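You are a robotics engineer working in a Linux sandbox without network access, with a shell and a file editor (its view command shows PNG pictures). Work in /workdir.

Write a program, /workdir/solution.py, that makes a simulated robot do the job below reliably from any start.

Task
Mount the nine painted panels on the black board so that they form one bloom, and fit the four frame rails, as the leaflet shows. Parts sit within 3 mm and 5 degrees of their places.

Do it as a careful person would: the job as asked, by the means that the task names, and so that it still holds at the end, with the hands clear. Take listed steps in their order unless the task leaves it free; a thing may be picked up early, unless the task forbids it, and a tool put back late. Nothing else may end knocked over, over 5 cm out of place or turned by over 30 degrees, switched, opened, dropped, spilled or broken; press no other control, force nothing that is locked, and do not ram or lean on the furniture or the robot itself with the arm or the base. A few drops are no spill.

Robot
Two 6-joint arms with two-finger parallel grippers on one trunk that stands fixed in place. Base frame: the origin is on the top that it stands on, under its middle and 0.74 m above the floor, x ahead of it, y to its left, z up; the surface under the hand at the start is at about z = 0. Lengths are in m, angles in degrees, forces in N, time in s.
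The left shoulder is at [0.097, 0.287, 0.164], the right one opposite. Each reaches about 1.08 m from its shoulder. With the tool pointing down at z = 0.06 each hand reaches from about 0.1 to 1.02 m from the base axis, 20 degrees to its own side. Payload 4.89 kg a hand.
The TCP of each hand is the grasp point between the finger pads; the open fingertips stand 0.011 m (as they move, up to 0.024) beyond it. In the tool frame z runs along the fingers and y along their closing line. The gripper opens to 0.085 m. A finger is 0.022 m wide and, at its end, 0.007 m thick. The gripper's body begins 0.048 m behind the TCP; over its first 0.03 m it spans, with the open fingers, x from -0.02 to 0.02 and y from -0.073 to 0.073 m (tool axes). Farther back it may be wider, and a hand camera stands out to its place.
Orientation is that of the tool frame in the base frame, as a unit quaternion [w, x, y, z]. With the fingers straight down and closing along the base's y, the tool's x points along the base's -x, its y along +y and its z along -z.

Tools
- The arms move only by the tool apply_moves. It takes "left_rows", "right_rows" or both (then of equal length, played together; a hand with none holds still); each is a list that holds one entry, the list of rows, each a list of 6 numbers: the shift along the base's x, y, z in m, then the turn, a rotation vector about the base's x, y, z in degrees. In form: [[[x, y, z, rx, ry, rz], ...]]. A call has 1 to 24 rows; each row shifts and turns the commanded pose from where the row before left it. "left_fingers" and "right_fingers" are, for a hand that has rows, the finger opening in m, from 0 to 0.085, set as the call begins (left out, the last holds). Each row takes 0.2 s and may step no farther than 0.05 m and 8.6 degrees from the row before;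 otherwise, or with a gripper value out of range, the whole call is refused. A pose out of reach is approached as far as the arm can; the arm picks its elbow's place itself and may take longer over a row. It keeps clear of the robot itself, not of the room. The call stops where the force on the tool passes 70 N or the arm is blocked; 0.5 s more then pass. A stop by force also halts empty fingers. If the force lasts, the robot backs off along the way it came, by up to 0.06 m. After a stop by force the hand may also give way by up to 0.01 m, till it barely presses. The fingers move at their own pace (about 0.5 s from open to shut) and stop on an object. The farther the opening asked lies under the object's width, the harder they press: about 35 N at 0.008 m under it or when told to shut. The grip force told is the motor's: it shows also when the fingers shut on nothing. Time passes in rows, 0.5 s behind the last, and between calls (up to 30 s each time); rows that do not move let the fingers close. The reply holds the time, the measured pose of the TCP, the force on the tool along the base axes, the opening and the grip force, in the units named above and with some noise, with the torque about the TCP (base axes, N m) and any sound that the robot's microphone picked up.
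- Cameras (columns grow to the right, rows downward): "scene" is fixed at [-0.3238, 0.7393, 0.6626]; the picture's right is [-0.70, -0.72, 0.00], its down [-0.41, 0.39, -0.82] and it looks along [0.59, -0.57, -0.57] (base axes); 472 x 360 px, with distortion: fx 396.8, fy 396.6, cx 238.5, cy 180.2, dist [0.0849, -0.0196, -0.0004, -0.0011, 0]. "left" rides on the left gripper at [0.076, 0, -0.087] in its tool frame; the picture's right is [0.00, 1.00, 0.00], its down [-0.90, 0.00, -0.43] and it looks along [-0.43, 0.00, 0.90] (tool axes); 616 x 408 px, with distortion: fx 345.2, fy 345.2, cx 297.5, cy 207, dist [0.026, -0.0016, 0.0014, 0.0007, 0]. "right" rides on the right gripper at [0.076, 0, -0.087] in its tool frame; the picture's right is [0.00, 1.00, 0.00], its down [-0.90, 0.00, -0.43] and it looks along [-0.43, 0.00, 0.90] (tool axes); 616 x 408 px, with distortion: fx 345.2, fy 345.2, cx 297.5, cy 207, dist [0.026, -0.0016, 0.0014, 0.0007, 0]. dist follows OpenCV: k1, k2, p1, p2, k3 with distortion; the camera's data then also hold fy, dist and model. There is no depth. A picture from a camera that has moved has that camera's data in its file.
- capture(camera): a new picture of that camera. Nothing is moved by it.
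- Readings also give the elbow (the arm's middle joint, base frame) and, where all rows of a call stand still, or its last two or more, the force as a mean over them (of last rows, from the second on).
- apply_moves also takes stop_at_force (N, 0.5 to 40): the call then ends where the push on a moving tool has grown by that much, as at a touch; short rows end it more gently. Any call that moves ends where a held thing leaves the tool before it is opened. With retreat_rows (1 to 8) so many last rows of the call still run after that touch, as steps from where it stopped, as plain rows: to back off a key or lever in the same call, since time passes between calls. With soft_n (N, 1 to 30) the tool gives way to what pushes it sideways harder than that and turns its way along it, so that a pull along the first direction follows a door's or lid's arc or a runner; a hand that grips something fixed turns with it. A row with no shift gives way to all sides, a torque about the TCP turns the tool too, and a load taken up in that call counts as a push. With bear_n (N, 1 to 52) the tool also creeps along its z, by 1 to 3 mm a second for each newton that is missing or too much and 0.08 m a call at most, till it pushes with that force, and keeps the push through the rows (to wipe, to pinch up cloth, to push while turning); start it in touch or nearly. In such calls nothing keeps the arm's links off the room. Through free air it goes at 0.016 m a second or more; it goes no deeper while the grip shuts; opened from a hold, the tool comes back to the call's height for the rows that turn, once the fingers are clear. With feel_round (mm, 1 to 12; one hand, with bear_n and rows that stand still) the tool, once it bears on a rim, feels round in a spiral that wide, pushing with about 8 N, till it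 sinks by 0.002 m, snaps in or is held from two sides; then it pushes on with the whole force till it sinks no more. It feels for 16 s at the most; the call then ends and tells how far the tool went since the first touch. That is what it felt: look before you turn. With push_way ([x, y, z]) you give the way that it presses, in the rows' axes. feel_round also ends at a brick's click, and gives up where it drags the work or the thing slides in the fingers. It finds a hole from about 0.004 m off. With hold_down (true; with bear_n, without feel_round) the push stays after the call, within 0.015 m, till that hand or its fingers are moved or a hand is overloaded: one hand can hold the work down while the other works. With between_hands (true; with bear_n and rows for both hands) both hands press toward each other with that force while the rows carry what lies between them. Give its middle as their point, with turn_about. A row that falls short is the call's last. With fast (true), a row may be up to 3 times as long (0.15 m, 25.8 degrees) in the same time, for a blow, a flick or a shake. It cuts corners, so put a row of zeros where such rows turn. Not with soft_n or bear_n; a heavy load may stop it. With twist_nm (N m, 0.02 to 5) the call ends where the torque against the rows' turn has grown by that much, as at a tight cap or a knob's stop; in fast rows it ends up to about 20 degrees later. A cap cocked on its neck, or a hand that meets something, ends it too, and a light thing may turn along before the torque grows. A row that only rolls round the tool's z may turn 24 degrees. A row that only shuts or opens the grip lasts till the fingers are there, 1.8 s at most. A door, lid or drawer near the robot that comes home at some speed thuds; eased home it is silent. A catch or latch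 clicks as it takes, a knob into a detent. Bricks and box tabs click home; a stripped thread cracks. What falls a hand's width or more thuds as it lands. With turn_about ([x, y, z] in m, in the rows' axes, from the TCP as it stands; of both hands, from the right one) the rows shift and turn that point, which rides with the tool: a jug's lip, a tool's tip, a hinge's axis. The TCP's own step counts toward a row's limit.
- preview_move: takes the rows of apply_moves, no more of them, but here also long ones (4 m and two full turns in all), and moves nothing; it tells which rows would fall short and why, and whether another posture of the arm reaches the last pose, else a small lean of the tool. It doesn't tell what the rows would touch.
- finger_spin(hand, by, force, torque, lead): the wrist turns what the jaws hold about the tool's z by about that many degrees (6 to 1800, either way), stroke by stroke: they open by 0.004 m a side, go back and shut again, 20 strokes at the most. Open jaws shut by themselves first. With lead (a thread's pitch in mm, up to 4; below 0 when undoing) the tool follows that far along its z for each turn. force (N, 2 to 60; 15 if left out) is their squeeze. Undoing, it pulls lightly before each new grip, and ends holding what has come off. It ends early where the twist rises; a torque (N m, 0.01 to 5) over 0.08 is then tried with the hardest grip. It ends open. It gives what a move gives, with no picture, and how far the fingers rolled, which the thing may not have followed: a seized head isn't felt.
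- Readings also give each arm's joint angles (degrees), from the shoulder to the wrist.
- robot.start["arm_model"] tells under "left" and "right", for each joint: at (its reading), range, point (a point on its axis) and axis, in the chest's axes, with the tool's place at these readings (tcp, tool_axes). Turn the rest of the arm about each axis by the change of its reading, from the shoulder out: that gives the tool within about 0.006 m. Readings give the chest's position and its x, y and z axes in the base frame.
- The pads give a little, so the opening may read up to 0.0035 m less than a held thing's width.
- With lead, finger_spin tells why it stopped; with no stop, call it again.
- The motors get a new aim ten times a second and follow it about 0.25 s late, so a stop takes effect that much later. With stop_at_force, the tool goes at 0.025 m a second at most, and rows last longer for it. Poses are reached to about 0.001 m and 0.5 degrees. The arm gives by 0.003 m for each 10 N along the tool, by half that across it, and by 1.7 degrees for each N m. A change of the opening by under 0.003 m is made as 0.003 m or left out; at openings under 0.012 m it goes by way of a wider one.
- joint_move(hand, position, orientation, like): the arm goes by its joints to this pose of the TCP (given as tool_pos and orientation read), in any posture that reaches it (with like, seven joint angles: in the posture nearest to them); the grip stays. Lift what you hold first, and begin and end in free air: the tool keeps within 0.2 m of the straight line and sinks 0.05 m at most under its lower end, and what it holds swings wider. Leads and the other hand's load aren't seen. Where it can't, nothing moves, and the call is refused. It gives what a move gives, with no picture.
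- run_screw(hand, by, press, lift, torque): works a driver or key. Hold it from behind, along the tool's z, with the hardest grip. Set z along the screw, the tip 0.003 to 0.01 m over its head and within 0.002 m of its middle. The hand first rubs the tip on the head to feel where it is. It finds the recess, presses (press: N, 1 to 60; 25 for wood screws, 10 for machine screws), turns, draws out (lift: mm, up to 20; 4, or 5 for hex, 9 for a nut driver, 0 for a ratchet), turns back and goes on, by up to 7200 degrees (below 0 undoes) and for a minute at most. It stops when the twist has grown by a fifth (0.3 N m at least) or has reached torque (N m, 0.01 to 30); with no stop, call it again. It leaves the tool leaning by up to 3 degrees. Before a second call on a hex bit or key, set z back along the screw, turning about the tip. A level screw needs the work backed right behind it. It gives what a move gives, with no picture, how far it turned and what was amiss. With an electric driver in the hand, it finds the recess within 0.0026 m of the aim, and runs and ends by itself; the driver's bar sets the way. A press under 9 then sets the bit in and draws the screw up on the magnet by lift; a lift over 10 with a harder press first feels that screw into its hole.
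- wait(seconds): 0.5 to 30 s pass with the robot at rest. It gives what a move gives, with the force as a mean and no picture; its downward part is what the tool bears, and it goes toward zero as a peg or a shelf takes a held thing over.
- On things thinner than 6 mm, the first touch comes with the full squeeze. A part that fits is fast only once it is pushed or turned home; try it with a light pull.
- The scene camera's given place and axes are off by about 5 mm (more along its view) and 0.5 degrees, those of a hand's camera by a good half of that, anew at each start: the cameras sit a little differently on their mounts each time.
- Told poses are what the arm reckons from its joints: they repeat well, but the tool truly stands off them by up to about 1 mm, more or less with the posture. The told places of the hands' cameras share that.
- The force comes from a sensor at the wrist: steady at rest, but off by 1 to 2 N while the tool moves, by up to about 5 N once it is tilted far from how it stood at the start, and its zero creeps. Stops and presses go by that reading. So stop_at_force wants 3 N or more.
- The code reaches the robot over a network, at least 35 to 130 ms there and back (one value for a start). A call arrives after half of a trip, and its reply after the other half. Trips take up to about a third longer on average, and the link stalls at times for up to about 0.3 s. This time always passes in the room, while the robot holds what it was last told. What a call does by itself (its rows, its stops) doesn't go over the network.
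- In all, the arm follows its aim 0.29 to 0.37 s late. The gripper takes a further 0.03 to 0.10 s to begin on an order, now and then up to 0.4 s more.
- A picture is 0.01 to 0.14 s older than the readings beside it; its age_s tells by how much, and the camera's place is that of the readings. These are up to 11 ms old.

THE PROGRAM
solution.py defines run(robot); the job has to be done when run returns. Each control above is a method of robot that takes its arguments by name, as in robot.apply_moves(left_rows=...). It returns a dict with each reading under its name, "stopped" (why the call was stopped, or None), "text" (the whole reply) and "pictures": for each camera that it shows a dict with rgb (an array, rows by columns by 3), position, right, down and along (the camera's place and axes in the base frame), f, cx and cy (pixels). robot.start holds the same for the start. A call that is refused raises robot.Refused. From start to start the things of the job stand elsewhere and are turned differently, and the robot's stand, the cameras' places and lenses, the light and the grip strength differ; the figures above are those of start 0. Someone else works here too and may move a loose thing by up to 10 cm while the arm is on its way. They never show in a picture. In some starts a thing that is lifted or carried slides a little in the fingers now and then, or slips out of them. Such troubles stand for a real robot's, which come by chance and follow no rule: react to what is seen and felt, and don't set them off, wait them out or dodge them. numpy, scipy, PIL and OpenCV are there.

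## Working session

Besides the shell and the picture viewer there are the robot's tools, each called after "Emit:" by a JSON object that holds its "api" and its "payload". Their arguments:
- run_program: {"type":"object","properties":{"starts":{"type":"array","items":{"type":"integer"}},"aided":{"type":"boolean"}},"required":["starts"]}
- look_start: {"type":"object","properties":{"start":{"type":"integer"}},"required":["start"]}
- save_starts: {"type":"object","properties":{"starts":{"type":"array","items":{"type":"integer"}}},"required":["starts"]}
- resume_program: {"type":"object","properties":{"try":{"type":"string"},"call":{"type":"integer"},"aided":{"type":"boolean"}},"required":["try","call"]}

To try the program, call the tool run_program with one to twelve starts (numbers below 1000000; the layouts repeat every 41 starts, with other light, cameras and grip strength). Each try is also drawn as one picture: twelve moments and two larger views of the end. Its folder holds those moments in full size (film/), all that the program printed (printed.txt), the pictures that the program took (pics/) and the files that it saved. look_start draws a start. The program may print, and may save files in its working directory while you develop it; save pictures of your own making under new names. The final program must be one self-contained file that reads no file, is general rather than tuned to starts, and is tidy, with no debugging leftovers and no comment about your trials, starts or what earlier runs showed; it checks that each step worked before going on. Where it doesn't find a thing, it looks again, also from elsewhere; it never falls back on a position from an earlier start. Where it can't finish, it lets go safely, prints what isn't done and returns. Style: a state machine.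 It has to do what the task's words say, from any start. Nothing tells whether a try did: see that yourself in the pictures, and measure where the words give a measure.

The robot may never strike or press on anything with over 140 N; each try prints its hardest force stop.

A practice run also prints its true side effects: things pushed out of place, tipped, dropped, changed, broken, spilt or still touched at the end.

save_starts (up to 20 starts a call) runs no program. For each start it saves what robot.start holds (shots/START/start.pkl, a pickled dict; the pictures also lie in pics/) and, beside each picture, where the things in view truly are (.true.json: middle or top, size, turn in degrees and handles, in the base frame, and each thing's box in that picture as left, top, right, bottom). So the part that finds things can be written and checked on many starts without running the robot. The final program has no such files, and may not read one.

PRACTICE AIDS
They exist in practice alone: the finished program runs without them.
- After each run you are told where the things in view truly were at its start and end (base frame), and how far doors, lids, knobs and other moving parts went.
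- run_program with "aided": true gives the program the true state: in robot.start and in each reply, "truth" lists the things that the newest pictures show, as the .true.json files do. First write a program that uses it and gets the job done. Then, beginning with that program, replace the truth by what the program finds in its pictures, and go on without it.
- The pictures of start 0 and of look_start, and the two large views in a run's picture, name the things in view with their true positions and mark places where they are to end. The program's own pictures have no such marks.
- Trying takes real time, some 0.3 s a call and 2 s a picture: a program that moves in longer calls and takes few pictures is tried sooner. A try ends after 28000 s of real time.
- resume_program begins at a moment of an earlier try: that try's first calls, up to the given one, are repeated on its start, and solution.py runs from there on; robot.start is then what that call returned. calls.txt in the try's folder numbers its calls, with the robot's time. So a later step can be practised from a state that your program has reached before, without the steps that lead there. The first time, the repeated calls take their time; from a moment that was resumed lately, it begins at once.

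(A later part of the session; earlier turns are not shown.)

View /workdir/runs/047_start822/film.png

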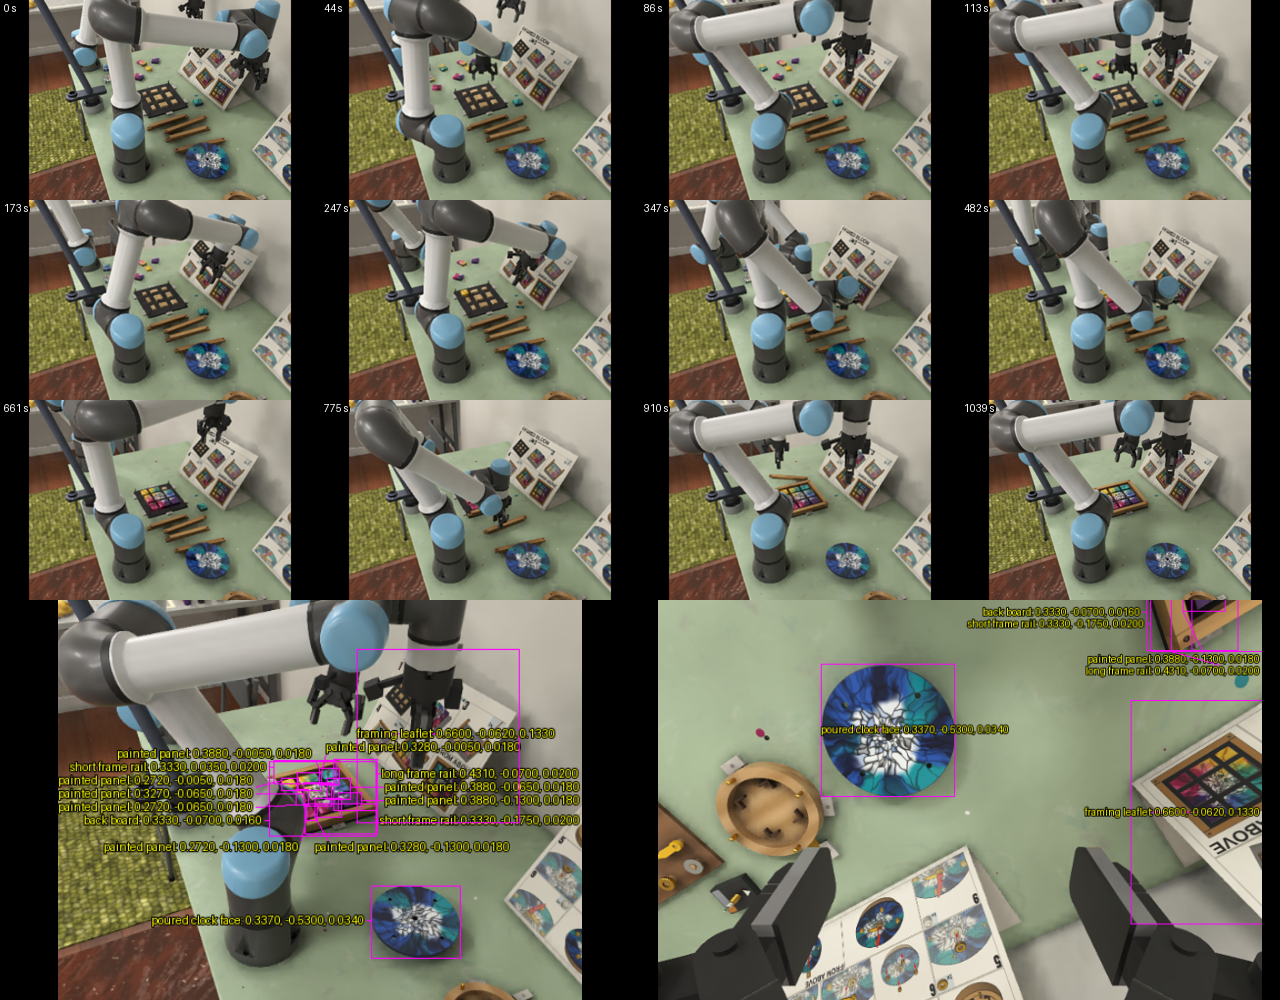

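View /workdir/runs/047_start823/film.png

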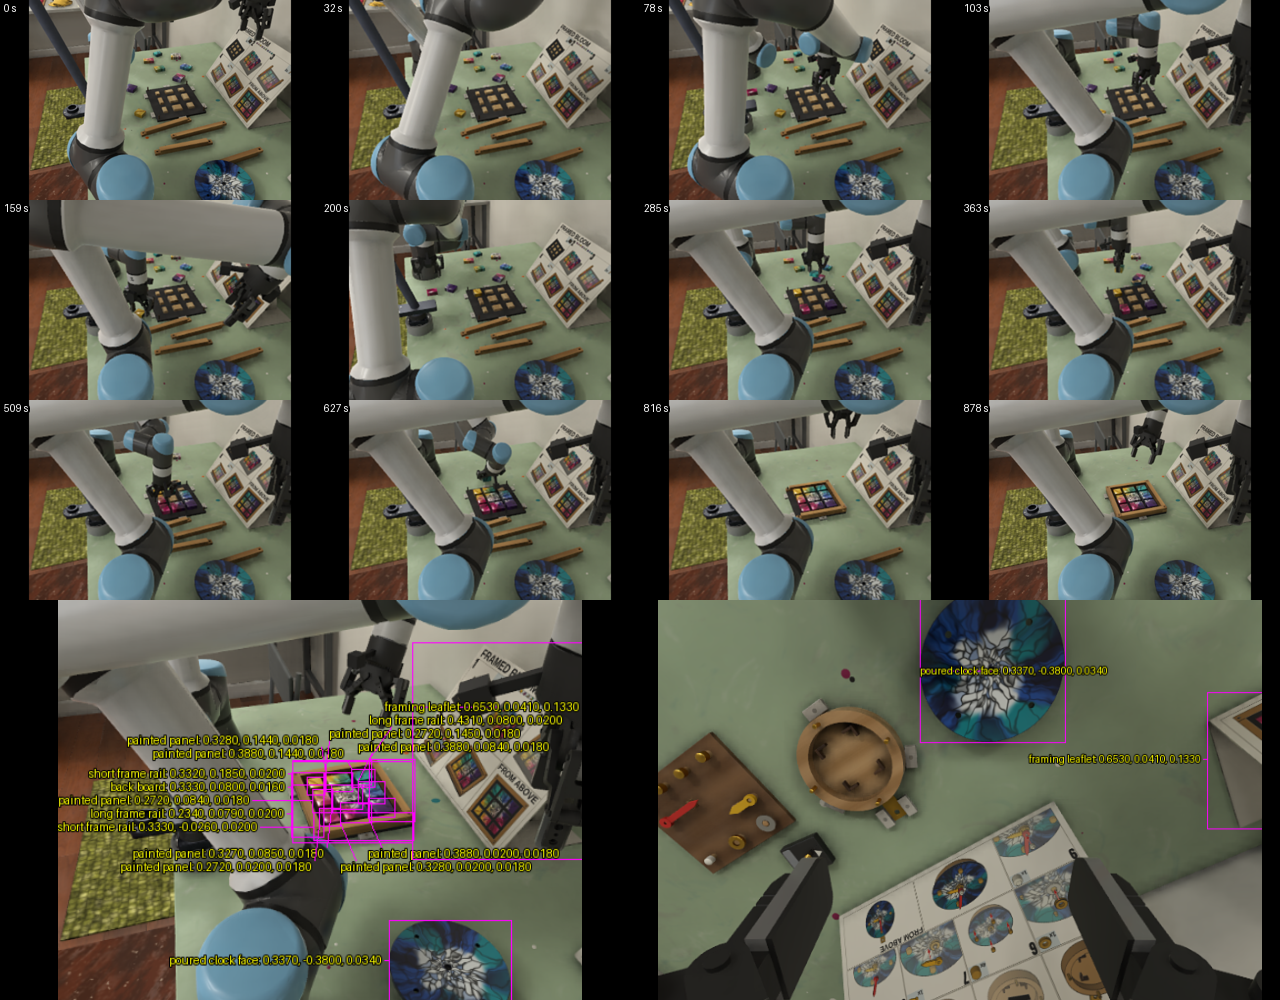

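Emit:
{"api": "run_program", "payload": {"starts": [832,833,834,835,836,837,838,839,840,841,842,843]}}

```text
start 832: the program ran to its end; ended at 730 s after 439 calls; force stops 0; side effects: none; picture: runs/048_start832/film.png
truly, at the start (base frame, m): painted panel middle [0.361, 0.161, 0.009], turned -4.0 degrees; painted panel middle [0.207, 0.23, 0.009], turned -169.0 degrees; painted panel middle [0.464, 0.334, 0.009], turned 130.0 degrees; painted panel middle [0.371, 0.346, 0.009], turned -99.0 degrees; painted panel middle [0.229, 0.366, 0.009], turned -113.0 degrees; painted panel middle [0.335, 0.261, 0.009], turned 35.0 degrees; painted panel middle [0.475, 0.108, 0.009], turned -120.0 degrees; painted panel middle [0.44, 0.229, 0.009], turned 85.0 degrees; painted panel middle [0.479, 0.025, 0.009], turned -68.0 degrees; long frame rail middle [0.354, -0.294, 0.011], turned 2.0 degrees; short frame rail middle [0.415, -0.338, 0.011], turned 4.0 degrees; long frame rail middle [0.451, -0.41, 0.011], turned -13.0 degrees; framing leaflet middle [0.654, -0.07, 0.133], turned -95.0 degrees; back board middle [0.332, -0.07, 0.016], turned -90.0 degrees; poured clock face middle [0.337, -0.53, 0.034], turned -70.0 degrees
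truly, at the end (base frame, m): painted panel middle [0.387, -0.005, 0.018], turned -90.0 degrees; painted panel middle [0.386, -0.065, 0.018], turned -90.0 degrees; painted panel middle [0.387, -0.129, 0.018], turned -90.0 degrees; painted panel middle [0.326, -0.005, 0.018], turned -90.0 degrees; painted panel middle [0.326, -0.065, 0.018], turned -90.0 degrees; painted panel middle [0.326, -0.13, 0.018], turned -90.0 degrees; painted panel middle [0.271, -0.005, 0.018], turned -90.0 degrees; painted panel middle [0.271, -0.065, 0.018], turned -90.0 degrees; painted panel middle [0.271, -0.13, 0.018], turned -90.0 degrees; short frame rail middle [0.331, -0.175, 0.02], turned 0.0 degrees; long frame rail middle [0.429, -0.07, 0.02], turned 90.0 degrees; short frame rail middle [0.331, 0.036, 0.02], turned 0.0 degrees; long frame rail middle [0.233, -0.069, 0.02], turned -90.0 degrees; back board middle [0.331, -0.07, 0.016], turned -90.0 degrees; framing leaflet middle [0.654, -0.07, 0.133], turned -95.0 degrees
All panels and rails are seated.

start 833: the program ran to its end; ended at 725 s after 471 calls; force stops 0; side effects: none; picture: runs/048_start833/film.png
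truly, at the start (base frame, m): painted panel middle [0.393, 0.413, 0.009], turned 8.0 degrees; painted panel middle [0.165, 0.555, 0.009], turned 109.0 degrees; painted panel middle [0.287, 0.467, 0.009], turned -3.0 degrees; painted panel middle [0.21, 0.299, 0.009], turned -133.0 degrees; painted panel middle [0.489, 0.381, 0.009], turned -11.0 degrees; painted panel middle [0.233, 0.384, 0.009], turned -20.0 degrees; painted panel middle [0.49, 0.169, 0.009], turned -92.0 degrees; painted panel middle [0.505, 0.264, 0.009], turned -116.0 degrees; painted panel middle [0.122, 0.176, 0.009], turned 34.0 degrees; short frame rail middle [0.254, -0.052, 0.011], turned -3.0 degrees; long frame rail middle [0.318, -0.099, 0.011], turned -2.0 degrees; short frame rail middle [0.314, -0.146, 0.011], turned 1.0 degrees; long frame rail middle [0.157, -0.209, 0.011], turned -167.0 degrees; framing leaflet middle [0.668, 0.09, 0.133], turned -91.0 degrees; back board middle [0.332, 0.13, 0.016], turned -90.0 degrees; poured clock face middle [0.337, -0.33, 0.034], turned -70.0 degrees
truly, at the end (base frame, m): painted panel middle [0.388, 0.194, 0.018], turned -90.0 degrees; painted panel middle [0.388, 0.134, 0.018], turned -90.0 degrees; painted panel middle [0.388, 0.069, 0.018], turned -90.0 degrees; painted panel middle [0.328, 0.194, 0.018], turned -90.0 degrees; painted panel middle [0.327, 0.134, 0.018], turned -90.0 degrees; painted panel middle [0.327, 0.069, 0.018], turned -90.0 degrees; painted panel middle [0.272, 0.195, 0.018], turned -90.0 degrees; painted panel middle [0.272, 0.134, 0.018], turned -90.0 degrees; painted panel middle [0.272, 0.07, 0.018], turned -90.0 degrees; short frame rail middle [0.331, 0.024, 0.02], turned 0.0 degrees; long frame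 rail middle [0.234, 0.13, 0.02], turned -90.0 degrees; short frame rail middle [0.333, 0.235, 0.02], turned 0.0 degrees; long frame rail middle [0.43, 0.128, 0.02], turned -90.0 degrees; back board middle [0.332, 0.129, 0.016], turned -90.0 degrees; framing leaflet middle [0.668, 0.09, 0.133], turned -91.0 degrees
lift: the right arm did not get through: stopped in row 5 (right hand): the held thing left the tool; the commanded pose is now the measured one
All panels and rails are seated.

start 834: the program ran to its end; ended at 751 s after 452 calls; force stops 0; side effects: none; picture: runs/048_start834/film.png
truly, at the start (base frame, m): painted panel middle [0.16, 0.072, 0.009], turned 80.0 degrees; painted panel middle [0.17, 0.325, 0.009], turned 167.0 degrees; painted panel middle [0.381, 0.214, 0.009], turned 25.0 degrees; painted panel middle [0.252, 0.241, 0.009], turned -37.0 degrees; painted panel middle [0.491, 0.19, 0.009], turned 77.0 degrees; painted panel middle [0.415, 0.316, 0.009], turned -149.0 degrees; painted panel middle [0.146, 0.191, 0.009], turned 134.0 degrees; painted panel middle [0.445, 0.412, 0.009], turned -133.0 degrees; painted panel middle [0.516, 0.321, 0.009], turned 88.0 degrees; short frame rail middle [0.371, -0.134, 0.011], turned -7.0 degrees; long frame rail middle [0.466, -0.193, 0.011], turned 6.0 degrees; short frame rail middle [0.254, -0.246, 0.011], turned -4.0 degrees; long frame rail middle [0.367, -0.326, 0.011], turned 170.0 degrees; framing leaflet middle [0.657, 0.067, 0.133], turned -90.0 degrees; poured clock face middle [0.337, -0.43, 0.034], turned -70.0 degrees; back board middle [0.332, 0.03, 0.016], turned -90.0 degrees
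truly, at the end (base frame, m): painted panel middle [0.388, 0.095, 0.018], turned -91.0 degrees; painted panel middle [0.387, 0.035, 0.018], turned -91.0 degrees; painted panel middle [0.387, -0.03, 0.018], turned -90.0 degrees; painted panel middle [0.327, 0.095, 0.018], turned -90.0 degrees; painted panel middle [0.327, 0.035, 0.018], turned -90.0 degrees; painted panel middle [0.327, -0.029, 0.018], turned -90.0 degrees; painted panel middle [0.272, 0.095, 0.018], turned -90.0 degrees; painted panel middle [0.272, 0.036, 0.018], turned -91.0 degrees; painted panel middle [0.271, -0.029, 0.018], turned -89.0 degrees; short frame rail middle [0.331, -0.075, 0.02], turned 0.0 degrees; long frame rail middle [0.43, 0.03, 0.02], turned 90.0 degrees; short frame rail middle [0.333, 0.136, 0.02], turned 0.0 degrees; long frame rail middle [0.233, 0.031, 0.02], turned -90.0 degrees; framing leaflet middle [0.657, 0.067, 0.133], turned -90.0 degrees; back board middle [0.332, 0.031, 0.016], turned -90.0 degrees
grasp: the fingers did not close on panel 1
All panels and rails are seated.

start 835: the program ran to its end; ended at 730 s after 450 calls; force stops 0; side effects: none; picture: runs/048_start835/film.png
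truly, at the start (base frame, m): painted panel middle [0.458, 0.286, 0.009], turned 118.0 degrees; painted panel middle [0.182, 0.307, 0.009], turned -102.0 degrees; painted panel middle [0.17, 0.393, 0.009], turned 3.0 degrees; painted panel middle [0.37, 0.396, 0.009], turned 123.0 degrees; painted panel middle [0.337, 0.267, 0.009], turned 24.0 degrees; painted panel middle [0.516, 0.387, 0.009], turned 12.0 degrees; painted panel middle [0.54, 0.325, 0.009], turned 7.0 degrees; painted panel middle [0.26, 0.534, 0.009], turned -160.0 degrees; short frame rail middle [0.186, -0.098, 0.011], turned 2.0 degrees; short frame rail middle [0.379, -0.149, 0.011], turned 6.0 degrees; long frame rail middle [0.31, -0.235, 0.011], turned 3.0 degrees; framing leaflet middle [0.669, 0.005, 0.133], turned -94.0 degrees; back board middle [0.332, 0.08, 0.016], turned -90.0 degrees
truly, at the end (base frame, m): painted panel middle [0.387, 0.145, 0.018], turned -90.0 degrees; painted panel middle [0.387, 0.085, 0.018], turned -90.0 degrees; painted panel middle [0.387, 0.021, 0.018], turned -89.0 degrees; painted panel middle [0.327, 0.145, 0.018], turned -90.0 degrees; painted panel middle [0.326, 0.086, 0.018], turned -90.0 degrees; painted panel middle [0.327, 0.02, 0.018], turned -90.0 degrees; painted panel middle [0.271, 0.146, 0.018], turned -88.0 degrees; painted panel middle [0.271, 0.085, 0.018], turned -90.0 degrees; painted panel middle [0.271, 0.021, 0.018], turned -90.0 degrees; short frame rail middle [0.332, 0.186, 0.02], turned 0.0 degrees; long frame rail middle [0.233, 0.08, 0.02], turned -90.0 degrees; short frame rail middle [0.331, -0.025, 0.02], turned 0.0 degrees; long frame rail middle [0.43, 0.081, 0.02], turned 90.0 degrees; back board middle [0.331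, 0.081, 0.016], turned -90.0 degrees; framing leaflet middle [0.669, 0.005, 0.133], turned -94.0 degrees
carry: the left arm did not get through: stopped in row 3 (left hand): the held thing left the tool; the commanded pose is now the measured one
All panels and rails are seated.

start 836: the program ran to its end; ended at 711 s after 478 calls; force stops 0; side effects: none; picture: runs/048_start836/film.png
truly, at the start (base frame, m): painted panel middle [0.454, 0.32, 0.009], turned -78.0 degrees; painted panel middle [0.076, 0.288, 0.009], turned -113.0 degrees; painted panel middle [0.292, 0.238, 0.009], turned -64.0 degrees; painted panel middle [0.296, 0.319, 0.009], turned -51.0 degrees; painted panel middle [0.442, 0.186, 0.009], turned -99.0 degrees; painted panel middle [0.419, 0.458, 0.009], turned -61.0 degrees; painted panel middle [0.324, 0.403, 0.009], turned -47.0 degrees; painted panel middle [0.204, 0.335, 0.009], turned 61.0 degrees; painted panel middle [0.093, 0.175, 0.009], turned 2.0 degrees; short frame rail middle [0.203, -0.138, 0.011], turned 4.0 degrees; long frame rail middle [0.234, -0.208, 0.011], turned 2.0 degrees; short frame rail middle [0.24, -0.262, 0.011], turned 0.0 degrees; long frame rail middle [0.396, -0.322, 0.011], turned 12.0 degrees; framing leaflet middle [0.608, 0.135, 0.133], turned -86.0 degrees; back board middle [0.282, 0.03, 0.016], turned -90.0 degrees
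truly, at the end (base frame, m): painted panel middle [0.338, 0.095, 0.018], turned -90.0 degrees; painted panel middle [0.338, 0.035, 0.018], turned -90.0 degrees; painted panel middle [0.338, -0.03, 0.018], turned -90.0 degrees; painted panel middle [0.278, 0.095, 0.018], turned -90.0 degrees; painted panel middle [0.278, 0.036, 0.018], turned -90.0 degrees; painted panel middle [0.277, -0.029, 0.018], turned -90.0 degrees; painted panel middle [0.222, 0.096, 0.018], turned -89.0 degrees; painted panel middle [0.223, 0.036, 0.018], turned -90.0 degrees; painted panel middle [0.222, -0.029, 0.018], turned -90.0 degrees; short frame rail middle [0.283, -0.075, 0.02], turned 0.0 degrees; long frame rail middle [0.184, 0.031, 0.02], turned 90.0 degrees; short frame rail middle [0.283, 0.136, 0.02], turned 0.0 degrees; long frame rail middle [0.381, 0.03, 0.02], turned 90.0 degrees; back board middle [0.283, 0.031, 0.016], turned -90.0 degrees; poured clock face middle [0.287, -0.43, 0.034], turned -70.0 degrees; drying puck middle [0.287, -0.43, 0.015], turned -90.0 degrees
carry: the left arm did not get through: stopped in row 16 (left hand): the held thing left the tool; the commanded pose is now the measured one
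carry: the left arm did not get through: stopped in row 3 (left hand): the held thing left the tool; the commanded pose is now the measured one
All panels and rails are seated.

start 837: the program ran to its end; ended at 760 s after 493 calls; force stops 0; side effects: none; picture: runs/048_start837/film.png
truly, at the start (base frame, m): painted panel middle [0.5, 0.545, 0.009], turned -152.0 degrees; painted panel middle [0.44, 0.612, 0.009], turned 2.0 degrees; painted panel middle [0.276, 0.699, 0.009], turned 170.0 degrees; painted panel middle [0.183, 0.888, 0.009], turned -53.0 degrees; painted panel middle [0.169, 0.592, 0.009], turned 157.0 degrees; painted panel middle [0.431, 0.718, 0.009], turned -175.0 degrees; painted panel middle [0.178, 0.715, 0.009], turned -26.0 degrees; painted panel middle [0.493, 0.83, 0.009], turned 14.0 degrees; painted panel middle [0.359, 0.761, 0.009], turned -141.0 degrees; short frame rail middle [0.327, 0.252, 0.011], turned 7.0 degrees; long frame rail middle [0.332, 0.203, 0.011], turned 0.0 degrees; short frame rail middle [0.386, 0.154, 0.011], turned -1.0 degrees; long frame rail middle [0.423, 0.109, 0.011], turned 179.0 degrees; clock leaflet middle [0.646, -0.25, 0.133], turned -90.0 degrees
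truly, at the end (base frame, m): painted panel middle [0.387, 0.495, 0.018], turned -90.0 degrees; painted panel middle [0.387, 0.435, 0.018], turned -90.0 degrees; painted panel middle [0.387, 0.371, 0.018], turned -90.0 degrees; painted panel middle [0.326, 0.496, 0.018], turned -90.0 degrees; painted panel middle [0.327, 0.435, 0.018], turned -90.0 degrees; painted panel middle [0.326, 0.371, 0.018], turned -90.0 degrees; painted panel middle [0.271, 0.495, 0.018], turned -90.0 degrees; painted panel middle [0.271, 0.435, 0.018], turned -90.0 degrees; painted panel middle [0.271, 0.37, 0.018], turned -90.0 degrees; short frame rail middle [0.332, 0.325, 0.02], turned 0.0 degrees; long frame rail middle [0.233, 0.431, 0.02], turned -90.0 degrees; short frame rail middle [0.331, 0.536, 0.02], turned 0.0 degrees; long frame rail middle [0.43, 0.431, 0.02], turned -90.0 degrees; back board middle [0.331, 0.431, 0.016], turned -90.0 degrees; framing leaflet middle [0.647, 0.481, 0.133], turned -89.0 degrees; clock movement middle [0.421, -0.414, 0.027], turned -8.0 degrees
lift: the left arm did not get through: stopped in row 4 (left hand): the held thing left the tool; the commanded pose is now the measured one
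grasp: the fingers did not close on panel 5
lift: the left arm did not get through: stopped in row 5 (left hand): the held thing left the tool; the commanded pose is now the measured one
All panels and rails are seated.

start 838: the program ran to its end; ended at 736 s after 488 calls; force stops 0; side effects: none; picture: runs/048_start838/film.png
truly, at the start (base frame, m): painted panel middle [0.38, 0.092, 0.009], turned -125.0 degrees; painted panel middle [0.397, 0.189, 0.009], turned 122.0 degrees; painted panel middle [0.478, 0.166, 0.009], turned -13.0 degrees; painted panel middle [0.155, 0.306, 0.009], turned -118.0 degrees; painted panel middle [0.188, 0.218, 0.009], turned -93.0 degrees; painted panel middle [0.453, 0.35, 0.009], turned 47.0 degrees; painted panel middle [0.222, 0.116, 0.009], turned 2.0 degrees; painted panel middle [0.475, 0.085, 0.009], turned -81.0 degrees; painted panel middle [0.15, -0.166, 0.009], turned -34.0 degrees; short frame rail middle [0.28, -0.22, 0.011], turned 0.0 degrees; long frame rail middle [0.322, -0.291, 0.011], turned 4.0 degrees; short frame rail middle [0.314, -0.345, 0.011], turned 6.0 degrees; long frame rail middle [0.372, -0.411, 0.011], turned 176.0 degrees; framing leaflet middle [0.664, -0.077, 0.133], turned -91.0 degrees; back board middle [0.332, -0.07, 0.016], turned -90.0 degrees; poured clock face middle [0.337, -0.53, 0.034], turned -70.0 degrees
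truly, at the end (base frame, m): painted panel middle [0.387, -0.005, 0.018], turned -91.0 degrees; painted panel middle [0.387, -0.065, 0.018], turned -90.0 degrees; painted panel middle [0.388, -0.13, 0.018], turned -90.0 degrees; painted panel middle [0.326, -0.005, 0.018], turned -90.0 degrees; painted panel middle [0.327, -0.065, 0.018], turned -90.0 degrees; painted panel middle [0.327, -0.13, 0.018], turned -90.0 degrees; painted panel middle [0.271, -0.005, 0.018], turned -89.0 degrees; painted panel middle [0.272, -0.065, 0.018], turned -90.0 degrees; painted panel middle [0.272, -0.13, 0.018], turned -89.0 degrees; short frame rail middle [0.332, -0.175, 0.02], turned 0.0 degrees; long frame rail middle [0.234, -0.07, 0.02], turned 90.0 degrees; short frame rail middle [0.331, 0.035, 0.02], turned 0.0 degrees; long frame rail middle [0.43, -0.07, 0.02], turned 90.0 degrees; back board middle [0.332, -0.07, 0.016], turned -90.0 degrees; framing leaflet middle [0.664, -0.077, 0.133], turned -91.0 degrees
grasp: the fingers did not close on panel 6
carry: the left arm did not get through: stopped in row 8 (left hand): the held thing left the tool; the commanded pose is now the measured one
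All panels and rails are seated.

start 839: the program ran to its end; ended at 777 s after 476 calls; force stops 0; side effects: none; picture: runs/048_start839/film.png
truly, at the start (base frame, m): painted panel middle [0.505, 0.24, 0.009], turned 69.0 degrees; painted panel middle [0.071, 0.215, 0.009], turned 176.0 degrees; painted panel middle [0.494, 0.03, 0.009], turned -171.0 degrees; painted panel middle [0.352, 0.186, 0.009], turned -86.0 degrees; painted panel middle [0.311, 0.404, 0.009], turned 142.0 degrees; painted panel middle [0.506, 0.107, 0.009], turned -40.0 degrees; painted panel middle [0.126, 0.002, 0.009], turned 9.0 degrees; painted panel middle [0.184, 0.251, 0.009], turned 63.0 degrees; short frame rail middle [0.245, -0.259, 0.011], turned -7.0 degrees; long frame rail middle [0.277, -0.312, 0.011], turned -1.0 degrees; short frame rail middle [0.305, -0.384, 0.011], turned 6.0 degrees; long frame rail middle [0.289, -0.444, 0.011], turned -2.0 degrees; framing leaflet middle [0.634, -0.15, 0.133], turned -91.0 degrees; clock leaflet middle [0.646, -0.75, 0.133], turned -90.0 degrees; poured clock face middle [0.337, -0.53, 0.034], turned -70.0 degrees; back board middle [0.332, -0.07, 0.016], turned -90.0 degrees
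truly, at the end (base frame, m): painted panel middle [0.386, -0.005, 0.018], turned -90.0 degrees; painted panel middle [0.387, -0.065, 0.018], turned -90.0 degrees; painted panel middle [0.387, -0.129, 0.018], turned -90.0 degrees; painted panel middle [0.326, -0.005, 0.018], turned -90.0 degrees; painted panel middle [0.326, -0.064, 0.018], turned -90.0 degrees; painted panel middle [0.327, -0.13, 0.018], turned -90.0 degrees; painted panel middle [0.271, -0.005, 0.018], turned -90.0 degrees; painted panel middle [0.272, -0.065, 0.018], turned -90.0 degrees; painted panel middle [0.271, -0.129, 0.018], turned -90.0 degrees; short frame rail middle [0.333, -0.175, 0.02], turned 0.0 degrees; long frame rail middle [0.234, -0.07, 0.02], turned 90.0 degrees; short frame rail middle [0.331, 0.036, 0.02], turned 0.0 degrees; long frame rail middle [0.43, -0.069, 0.02], turned -90.0 degrees; back board middle [0.332, -0.069, 0.016], turned -90.0 degrees; framing leaflet middle [0.634, -0.15, 0.133], turned -91.0 degrees
All panels and rails are seated.

start 840: the program ran to its end; ended at 682 s after 449 calls; force stops 0; side effects: none; picture: runs/048_start840/film.png
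truly, at the start (base frame, m): painted panel middle [0.461, 0.293, 0.009], turned -100.0 degrees; painted panel middle [0.182, 0.24, 0.009], turned -15.0 degrees; painted panel middle [0.481, -0.003, 0.009], turned -104.0 degrees; painted panel middle [0.324, 0.27, 0.009], turned -79.0 degrees; painted panel middle [0.123, -0.033, 0.009], turned -116.0 degrees; painted panel middle [0.208, 0.395, 0.009], turned 137.0 degrees; painted panel middle [0.379, 0.188, 0.009], turned 118.0 degrees; painted panel middle [0.34, 0.405, 0.009], turned -119.0 degrees; painted panel middle [0.182, 0.106, 0.009], turned -85.0 degrees; short frame rail middle [0.347, -0.235, 0.011], turned 176.0 degrees; long frame rail middle [0.304, -0.29, 0.011], turned 2.0 degrees; short frame rail middle [0.268, -0.33, 0.011], turned -1.0 degrees; long frame rail middle [0.355, -0.384, 0.011], turned 0.0 degrees; framing leaflet middle [0.65, -0.106, 0.133], turned -90.0 degrees; back board middle [0.332, -0.07, 0.016], turned -90.0 degrees
truly, at the end (base frame, m): painted panel middle [0.387, -0.004, 0.018], turned -90.0 degrees; painted panel middle [0.387, -0.064, 0.018], turned -90.0 degrees; painted panel middle [0.388, -0.129, 0.018], turned -90.0 degrees; painted panel middle [0.326, -0.004, 0.018], turned -90.0 degrees; painted panel middle [0.327, -0.064, 0.018], turned -90.0 degrees; painted panel middle [0.327, -0.129, 0.018], turned -90.0 degrees; painted panel middle [0.271, -0.004, 0.018], turned -90.0 degrees; painted panel middle [0.271, -0.064, 0.018], turned -90.0 degrees; painted panel middle [0.271, -0.129, 0.018], turned -89.0 degrees; short frame rail middle [0.332, -0.174, 0.02], turned -180.0 degrees; long frame rail middle [0.234, -0.07, 0.02], turned 90.0 degrees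; short frame rail middle [0.332, 0.036, 0.02], turned 0.0 degrees; long frame rail middle [0.43, -0.069, 0.02], turned -90.0 degrees; back board middle [0.332, -0.069, 0.016], turned -90.0 degrees; framing leaflet middle [0.65, -0.106, 0.133], turned -90.0 degrees
grasp: the fingers met something on the way down to panel 1
All panels and rails are seated.

start 841: the program ran to its end; ended at 771 s after 483 calls; force stops 0; side effects: none; picture: runs/048_start841/film.png
truly, at the start (base frame, m): painted panel middle [0.308, 0.391, 0.009], turned 1.0 degrees; painted panel middle [0.077, 0.224, 0.009], turned -122.0 degrees; painted panel middle [0.377, 0.174, 0.009], turned -50.0 degrees; painted panel middle [0.25, 0.164, 0.009], turned 0.0 degrees; painted panel middle [0.135, -0.095, 0.009], turned 57.0 degrees; painted panel middle [0.112, 0.083, 0.009], turned -17.0 degrees; painted panel middle [0.368, 0.246, 0.009], turned -169.0 degrees; painted panel middle [0.506, 0.263, 0.009], turned 171.0 degrees; painted panel middle [0.273, 0.306, 0.009], turned 178.0 degrees; short frame rail middle [0.295, -0.246, 0.011], turned 7.0 degrees; long frame rail middle [0.349, -0.307, 0.011], turned 2.0 degrees; short frame rail middle [0.48, -0.103, 0.011], turned 84.0 degrees; long frame rail middle [0.35, -0.372, 0.011], turned 175.0 degrees; framing leaflet middle [0.654, -0.181, 0.133], turned -90.0 degrees; back board middle [0.332, -0.07, 0.016], turned -90.0 degrees
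truly, at the end (base frame, m): painted panel middle [0.388, -0.004, 0.018], turned -90.0 degrees; painted panel middle [0.388, -0.065, 0.018], turned -90.0 degrees; painted panel middle [0.388, -0.129, 0.018], turned -90.0 degrees; painted panel middle [0.328, -0.005, 0.018], turned -90.0 degrees; painted panel middle [0.328, -0.064, 0.018], turned -90.0 degrees; painted panel middle [0.327, -0.129, 0.018], turned -90.0 degrees; painted panel middle [0.272, -0.004, 0.018], turned -88.0 degrees; painted panel middle [0.273, -0.064, 0.018], turned -90.0 degrees; painted panel middle [0.272, -0.129, 0.018], turned -90.0 degrees; short frame rail middle [0.333, -0.175, 0.02], turned 0.0 degrees; long frame rail middle [0.431, -0.069, 0.02], turned 90.0 degrees; short frame rail middle [0.333, 0.036, 0.02], turned 0.0 degrees; long frame rail middle [0.234, -0.069, 0.02], turned 90.0 degrees; back board middle [0.333, -0.069, 0.016], turned -90.0 degrees; framing leaflet middle [0.654, -0.181, 0.133], turned -90.0 degrees
lift: the right arm did not get through: stopped in row 4 (right hand): the held thing left the tool; the commanded pose is now the measured one
lift: the right arm did not get through: stopped in row 4 (right hand): the held thing left the tool; the commanded pose is now the measured one
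All panels and rails are seated.

start 842: the program ran to its end; ended at 623 s after 428 calls; force stops 0; side effects: none; picture: runs/048_start842/film.png
truly, at the start (base frame, m): painted panel middle [0.346, 0.246, 0.009], turned 134.0 degrees; painted panel middle [0.454, 0.368, 0.009], turned 171.0 degrees; painted panel middle [0.183, 0.334, 0.009], turned -156.0 degrees; painted panel middle [0.486, 0.149, 0.009], turned -139.0 degrees; painted panel middle [0.26, 0.209, 0.009], turned 24.0 degrees; painted panel middle [0.309, 0.358, 0.009], turned -130.0 degrees; painted panel middle [0.156, 0.15, 0.009], turned 128.0 degrees; painted panel middle [0.44, 0.283, 0.009], turned 74.0 degrees; painted panel middle [0.166, 0.236, 0.009], turned -41.0 degrees; short frame rail middle [0.39, -0.141, 0.011], turned 4.0 degrees; long frame rail middle [0.326, -0.19, 0.011], turned 2.0 degrees; short frame rail middle [0.335, -0.235, 0.011], turned -1.0 degrees; long frame rail middle [0.332, -0.295, 0.011], turned 0.0 degrees; framing leaflet middle [0.655, -0.016, 0.133], turned -95.0 degrees; poured clock face middle [0.337, -0.43, 0.034], turned -70.0 degrees; back board middle [0.332, 0.03, 0.016], turned -90.0 degrees
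truly, at the end (base frame, m): painted panel middle [0.387, 0.096, 0.018], turned -90.0 degrees; painted panel middle [0.388, 0.036, 0.018], turned -89.0 degrees; painted panel middle [0.388, -0.029, 0.018], turned -89.0 degrees; painted panel middle [0.326, 0.096, 0.018], turned -89.0 degrees; painted panel middle [0.327, 0.036, 0.018], turned -90.0 degrees; painted panel middle [0.328, -0.029, 0.018], turned -89.0 degrees; painted panel middle [0.271, 0.095, 0.018], turned -91.0 degrees; painted panel middle [0.272, 0.035, 0.018], turned -89.0 degrees; painted panel middle [0.272, -0.03, 0.018], turned -89.0 degrees; short frame rail middle [0.333, -0.075, 0.02], turned 0.0 degrees; long frame rail middle [0.234, 0.03, 0.02], turned 90.0 degrees; short frame rail middle [0.331, 0.136, 0.02], turned 0.0 degrees; long frame rail middle [0.43, 0.031, 0.02], turned -90.0 degrees; back board middle [0.332, 0.031, 0.016], turned -90.0 degrees; framing leaflet middle [0.655, -0.016, 0.133], turned -95.0 degrees
grasp: the fingers met something on the way down to panel 3
All panels and rails are seated.

start 843: the program ran to its end; ended at 776 s after 466 calls; force stops 0; side effects: none; picture: runs/048_start843/film.png
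truly, at the start (base frame, m): painted panel middle [0.433, 0.376, 0.009], turned 129.0 degrees; painted panel middle [0.247, 0.357, 0.009], turned -36.0 degrees; painted panel middle [0.428, 0.216, 0.009], turned 177.0 degrees; painted panel middle [0.373, 0.285, 0.009], turned 126.0 degrees; painted panel middle [0.404, 0.111, 0.009], turned -28.0 degrees; painted panel middle [0.154, -0.049, 0.009], turned -173.0 degrees; painted panel middle [0.326, 0.21, 0.009], turned 43.0 degrees; painted panel middle [0.282, 0.138, 0.009], turned -32.0 degrees; short frame rail middle [0.372, -0.241, 0.011], turned 7.0 degrees; long frame rail middle [0.384, -0.305, 0.011], turned 3.0 degrees; short frame rail middle [0.332, -0.346, 0.011], turned 0.0 degrees; long frame rail middle [0.454, -0.385, 0.011], turned 180.0 degrees; framing leaflet middle [0.633, -0.034, 0.133], turned -93.0 degrees; back board middle [0.332, -0.07, 0.016], turned -90.0 degrees
truly, at the end (base frame, m): painted panel middle [0.388, -0.006, 0.018], turned -90.0 degrees; painted panel middle [0.388, -0.065, 0.018], turned -90.0 degrees; painted panel middle [0.388, -0.131, 0.018], turned -90.0 degrees; painted panel middle [0.327, -0.005, 0.018], turned -90.0 degrees; painted panel middle [0.327, -0.065, 0.018], turned -90.0 degrees; painted panel middle [0.327, -0.13, 0.018], turned -90.0 degrees; painted panel middle [0.272, -0.006, 0.018], turned -88.0 degrees; painted panel middle [0.272, -0.065, 0.018], turned -90.0 degrees; painted panel middle [0.272, -0.13, 0.018], turned -90.0 degrees; short frame rail middle [0.333, -0.176, 0.02], turned 0.0 degrees; long frame rail middle [0.431, -0.071, 0.02], turned 90.0 degrees; short frame rail middle [0.333, 0.034, 0.02], turned 0.0 degrees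; long frame rail middle [0.234, -0.071, 0.02], turned 90.0 degrees; back board middle [0.332, -0.071, 0.016], turned -90.0 degrees; framing leaflet middle [0.633, -0.034, 0.133], turned -93.0 degrees
grasp: the fingers did not close on panel 3
lift: the right arm did not get through: stopped in row 5 (right hand): the held thing left the tool; the commanded pose is now the measured one
All panels and rails are seated.
```

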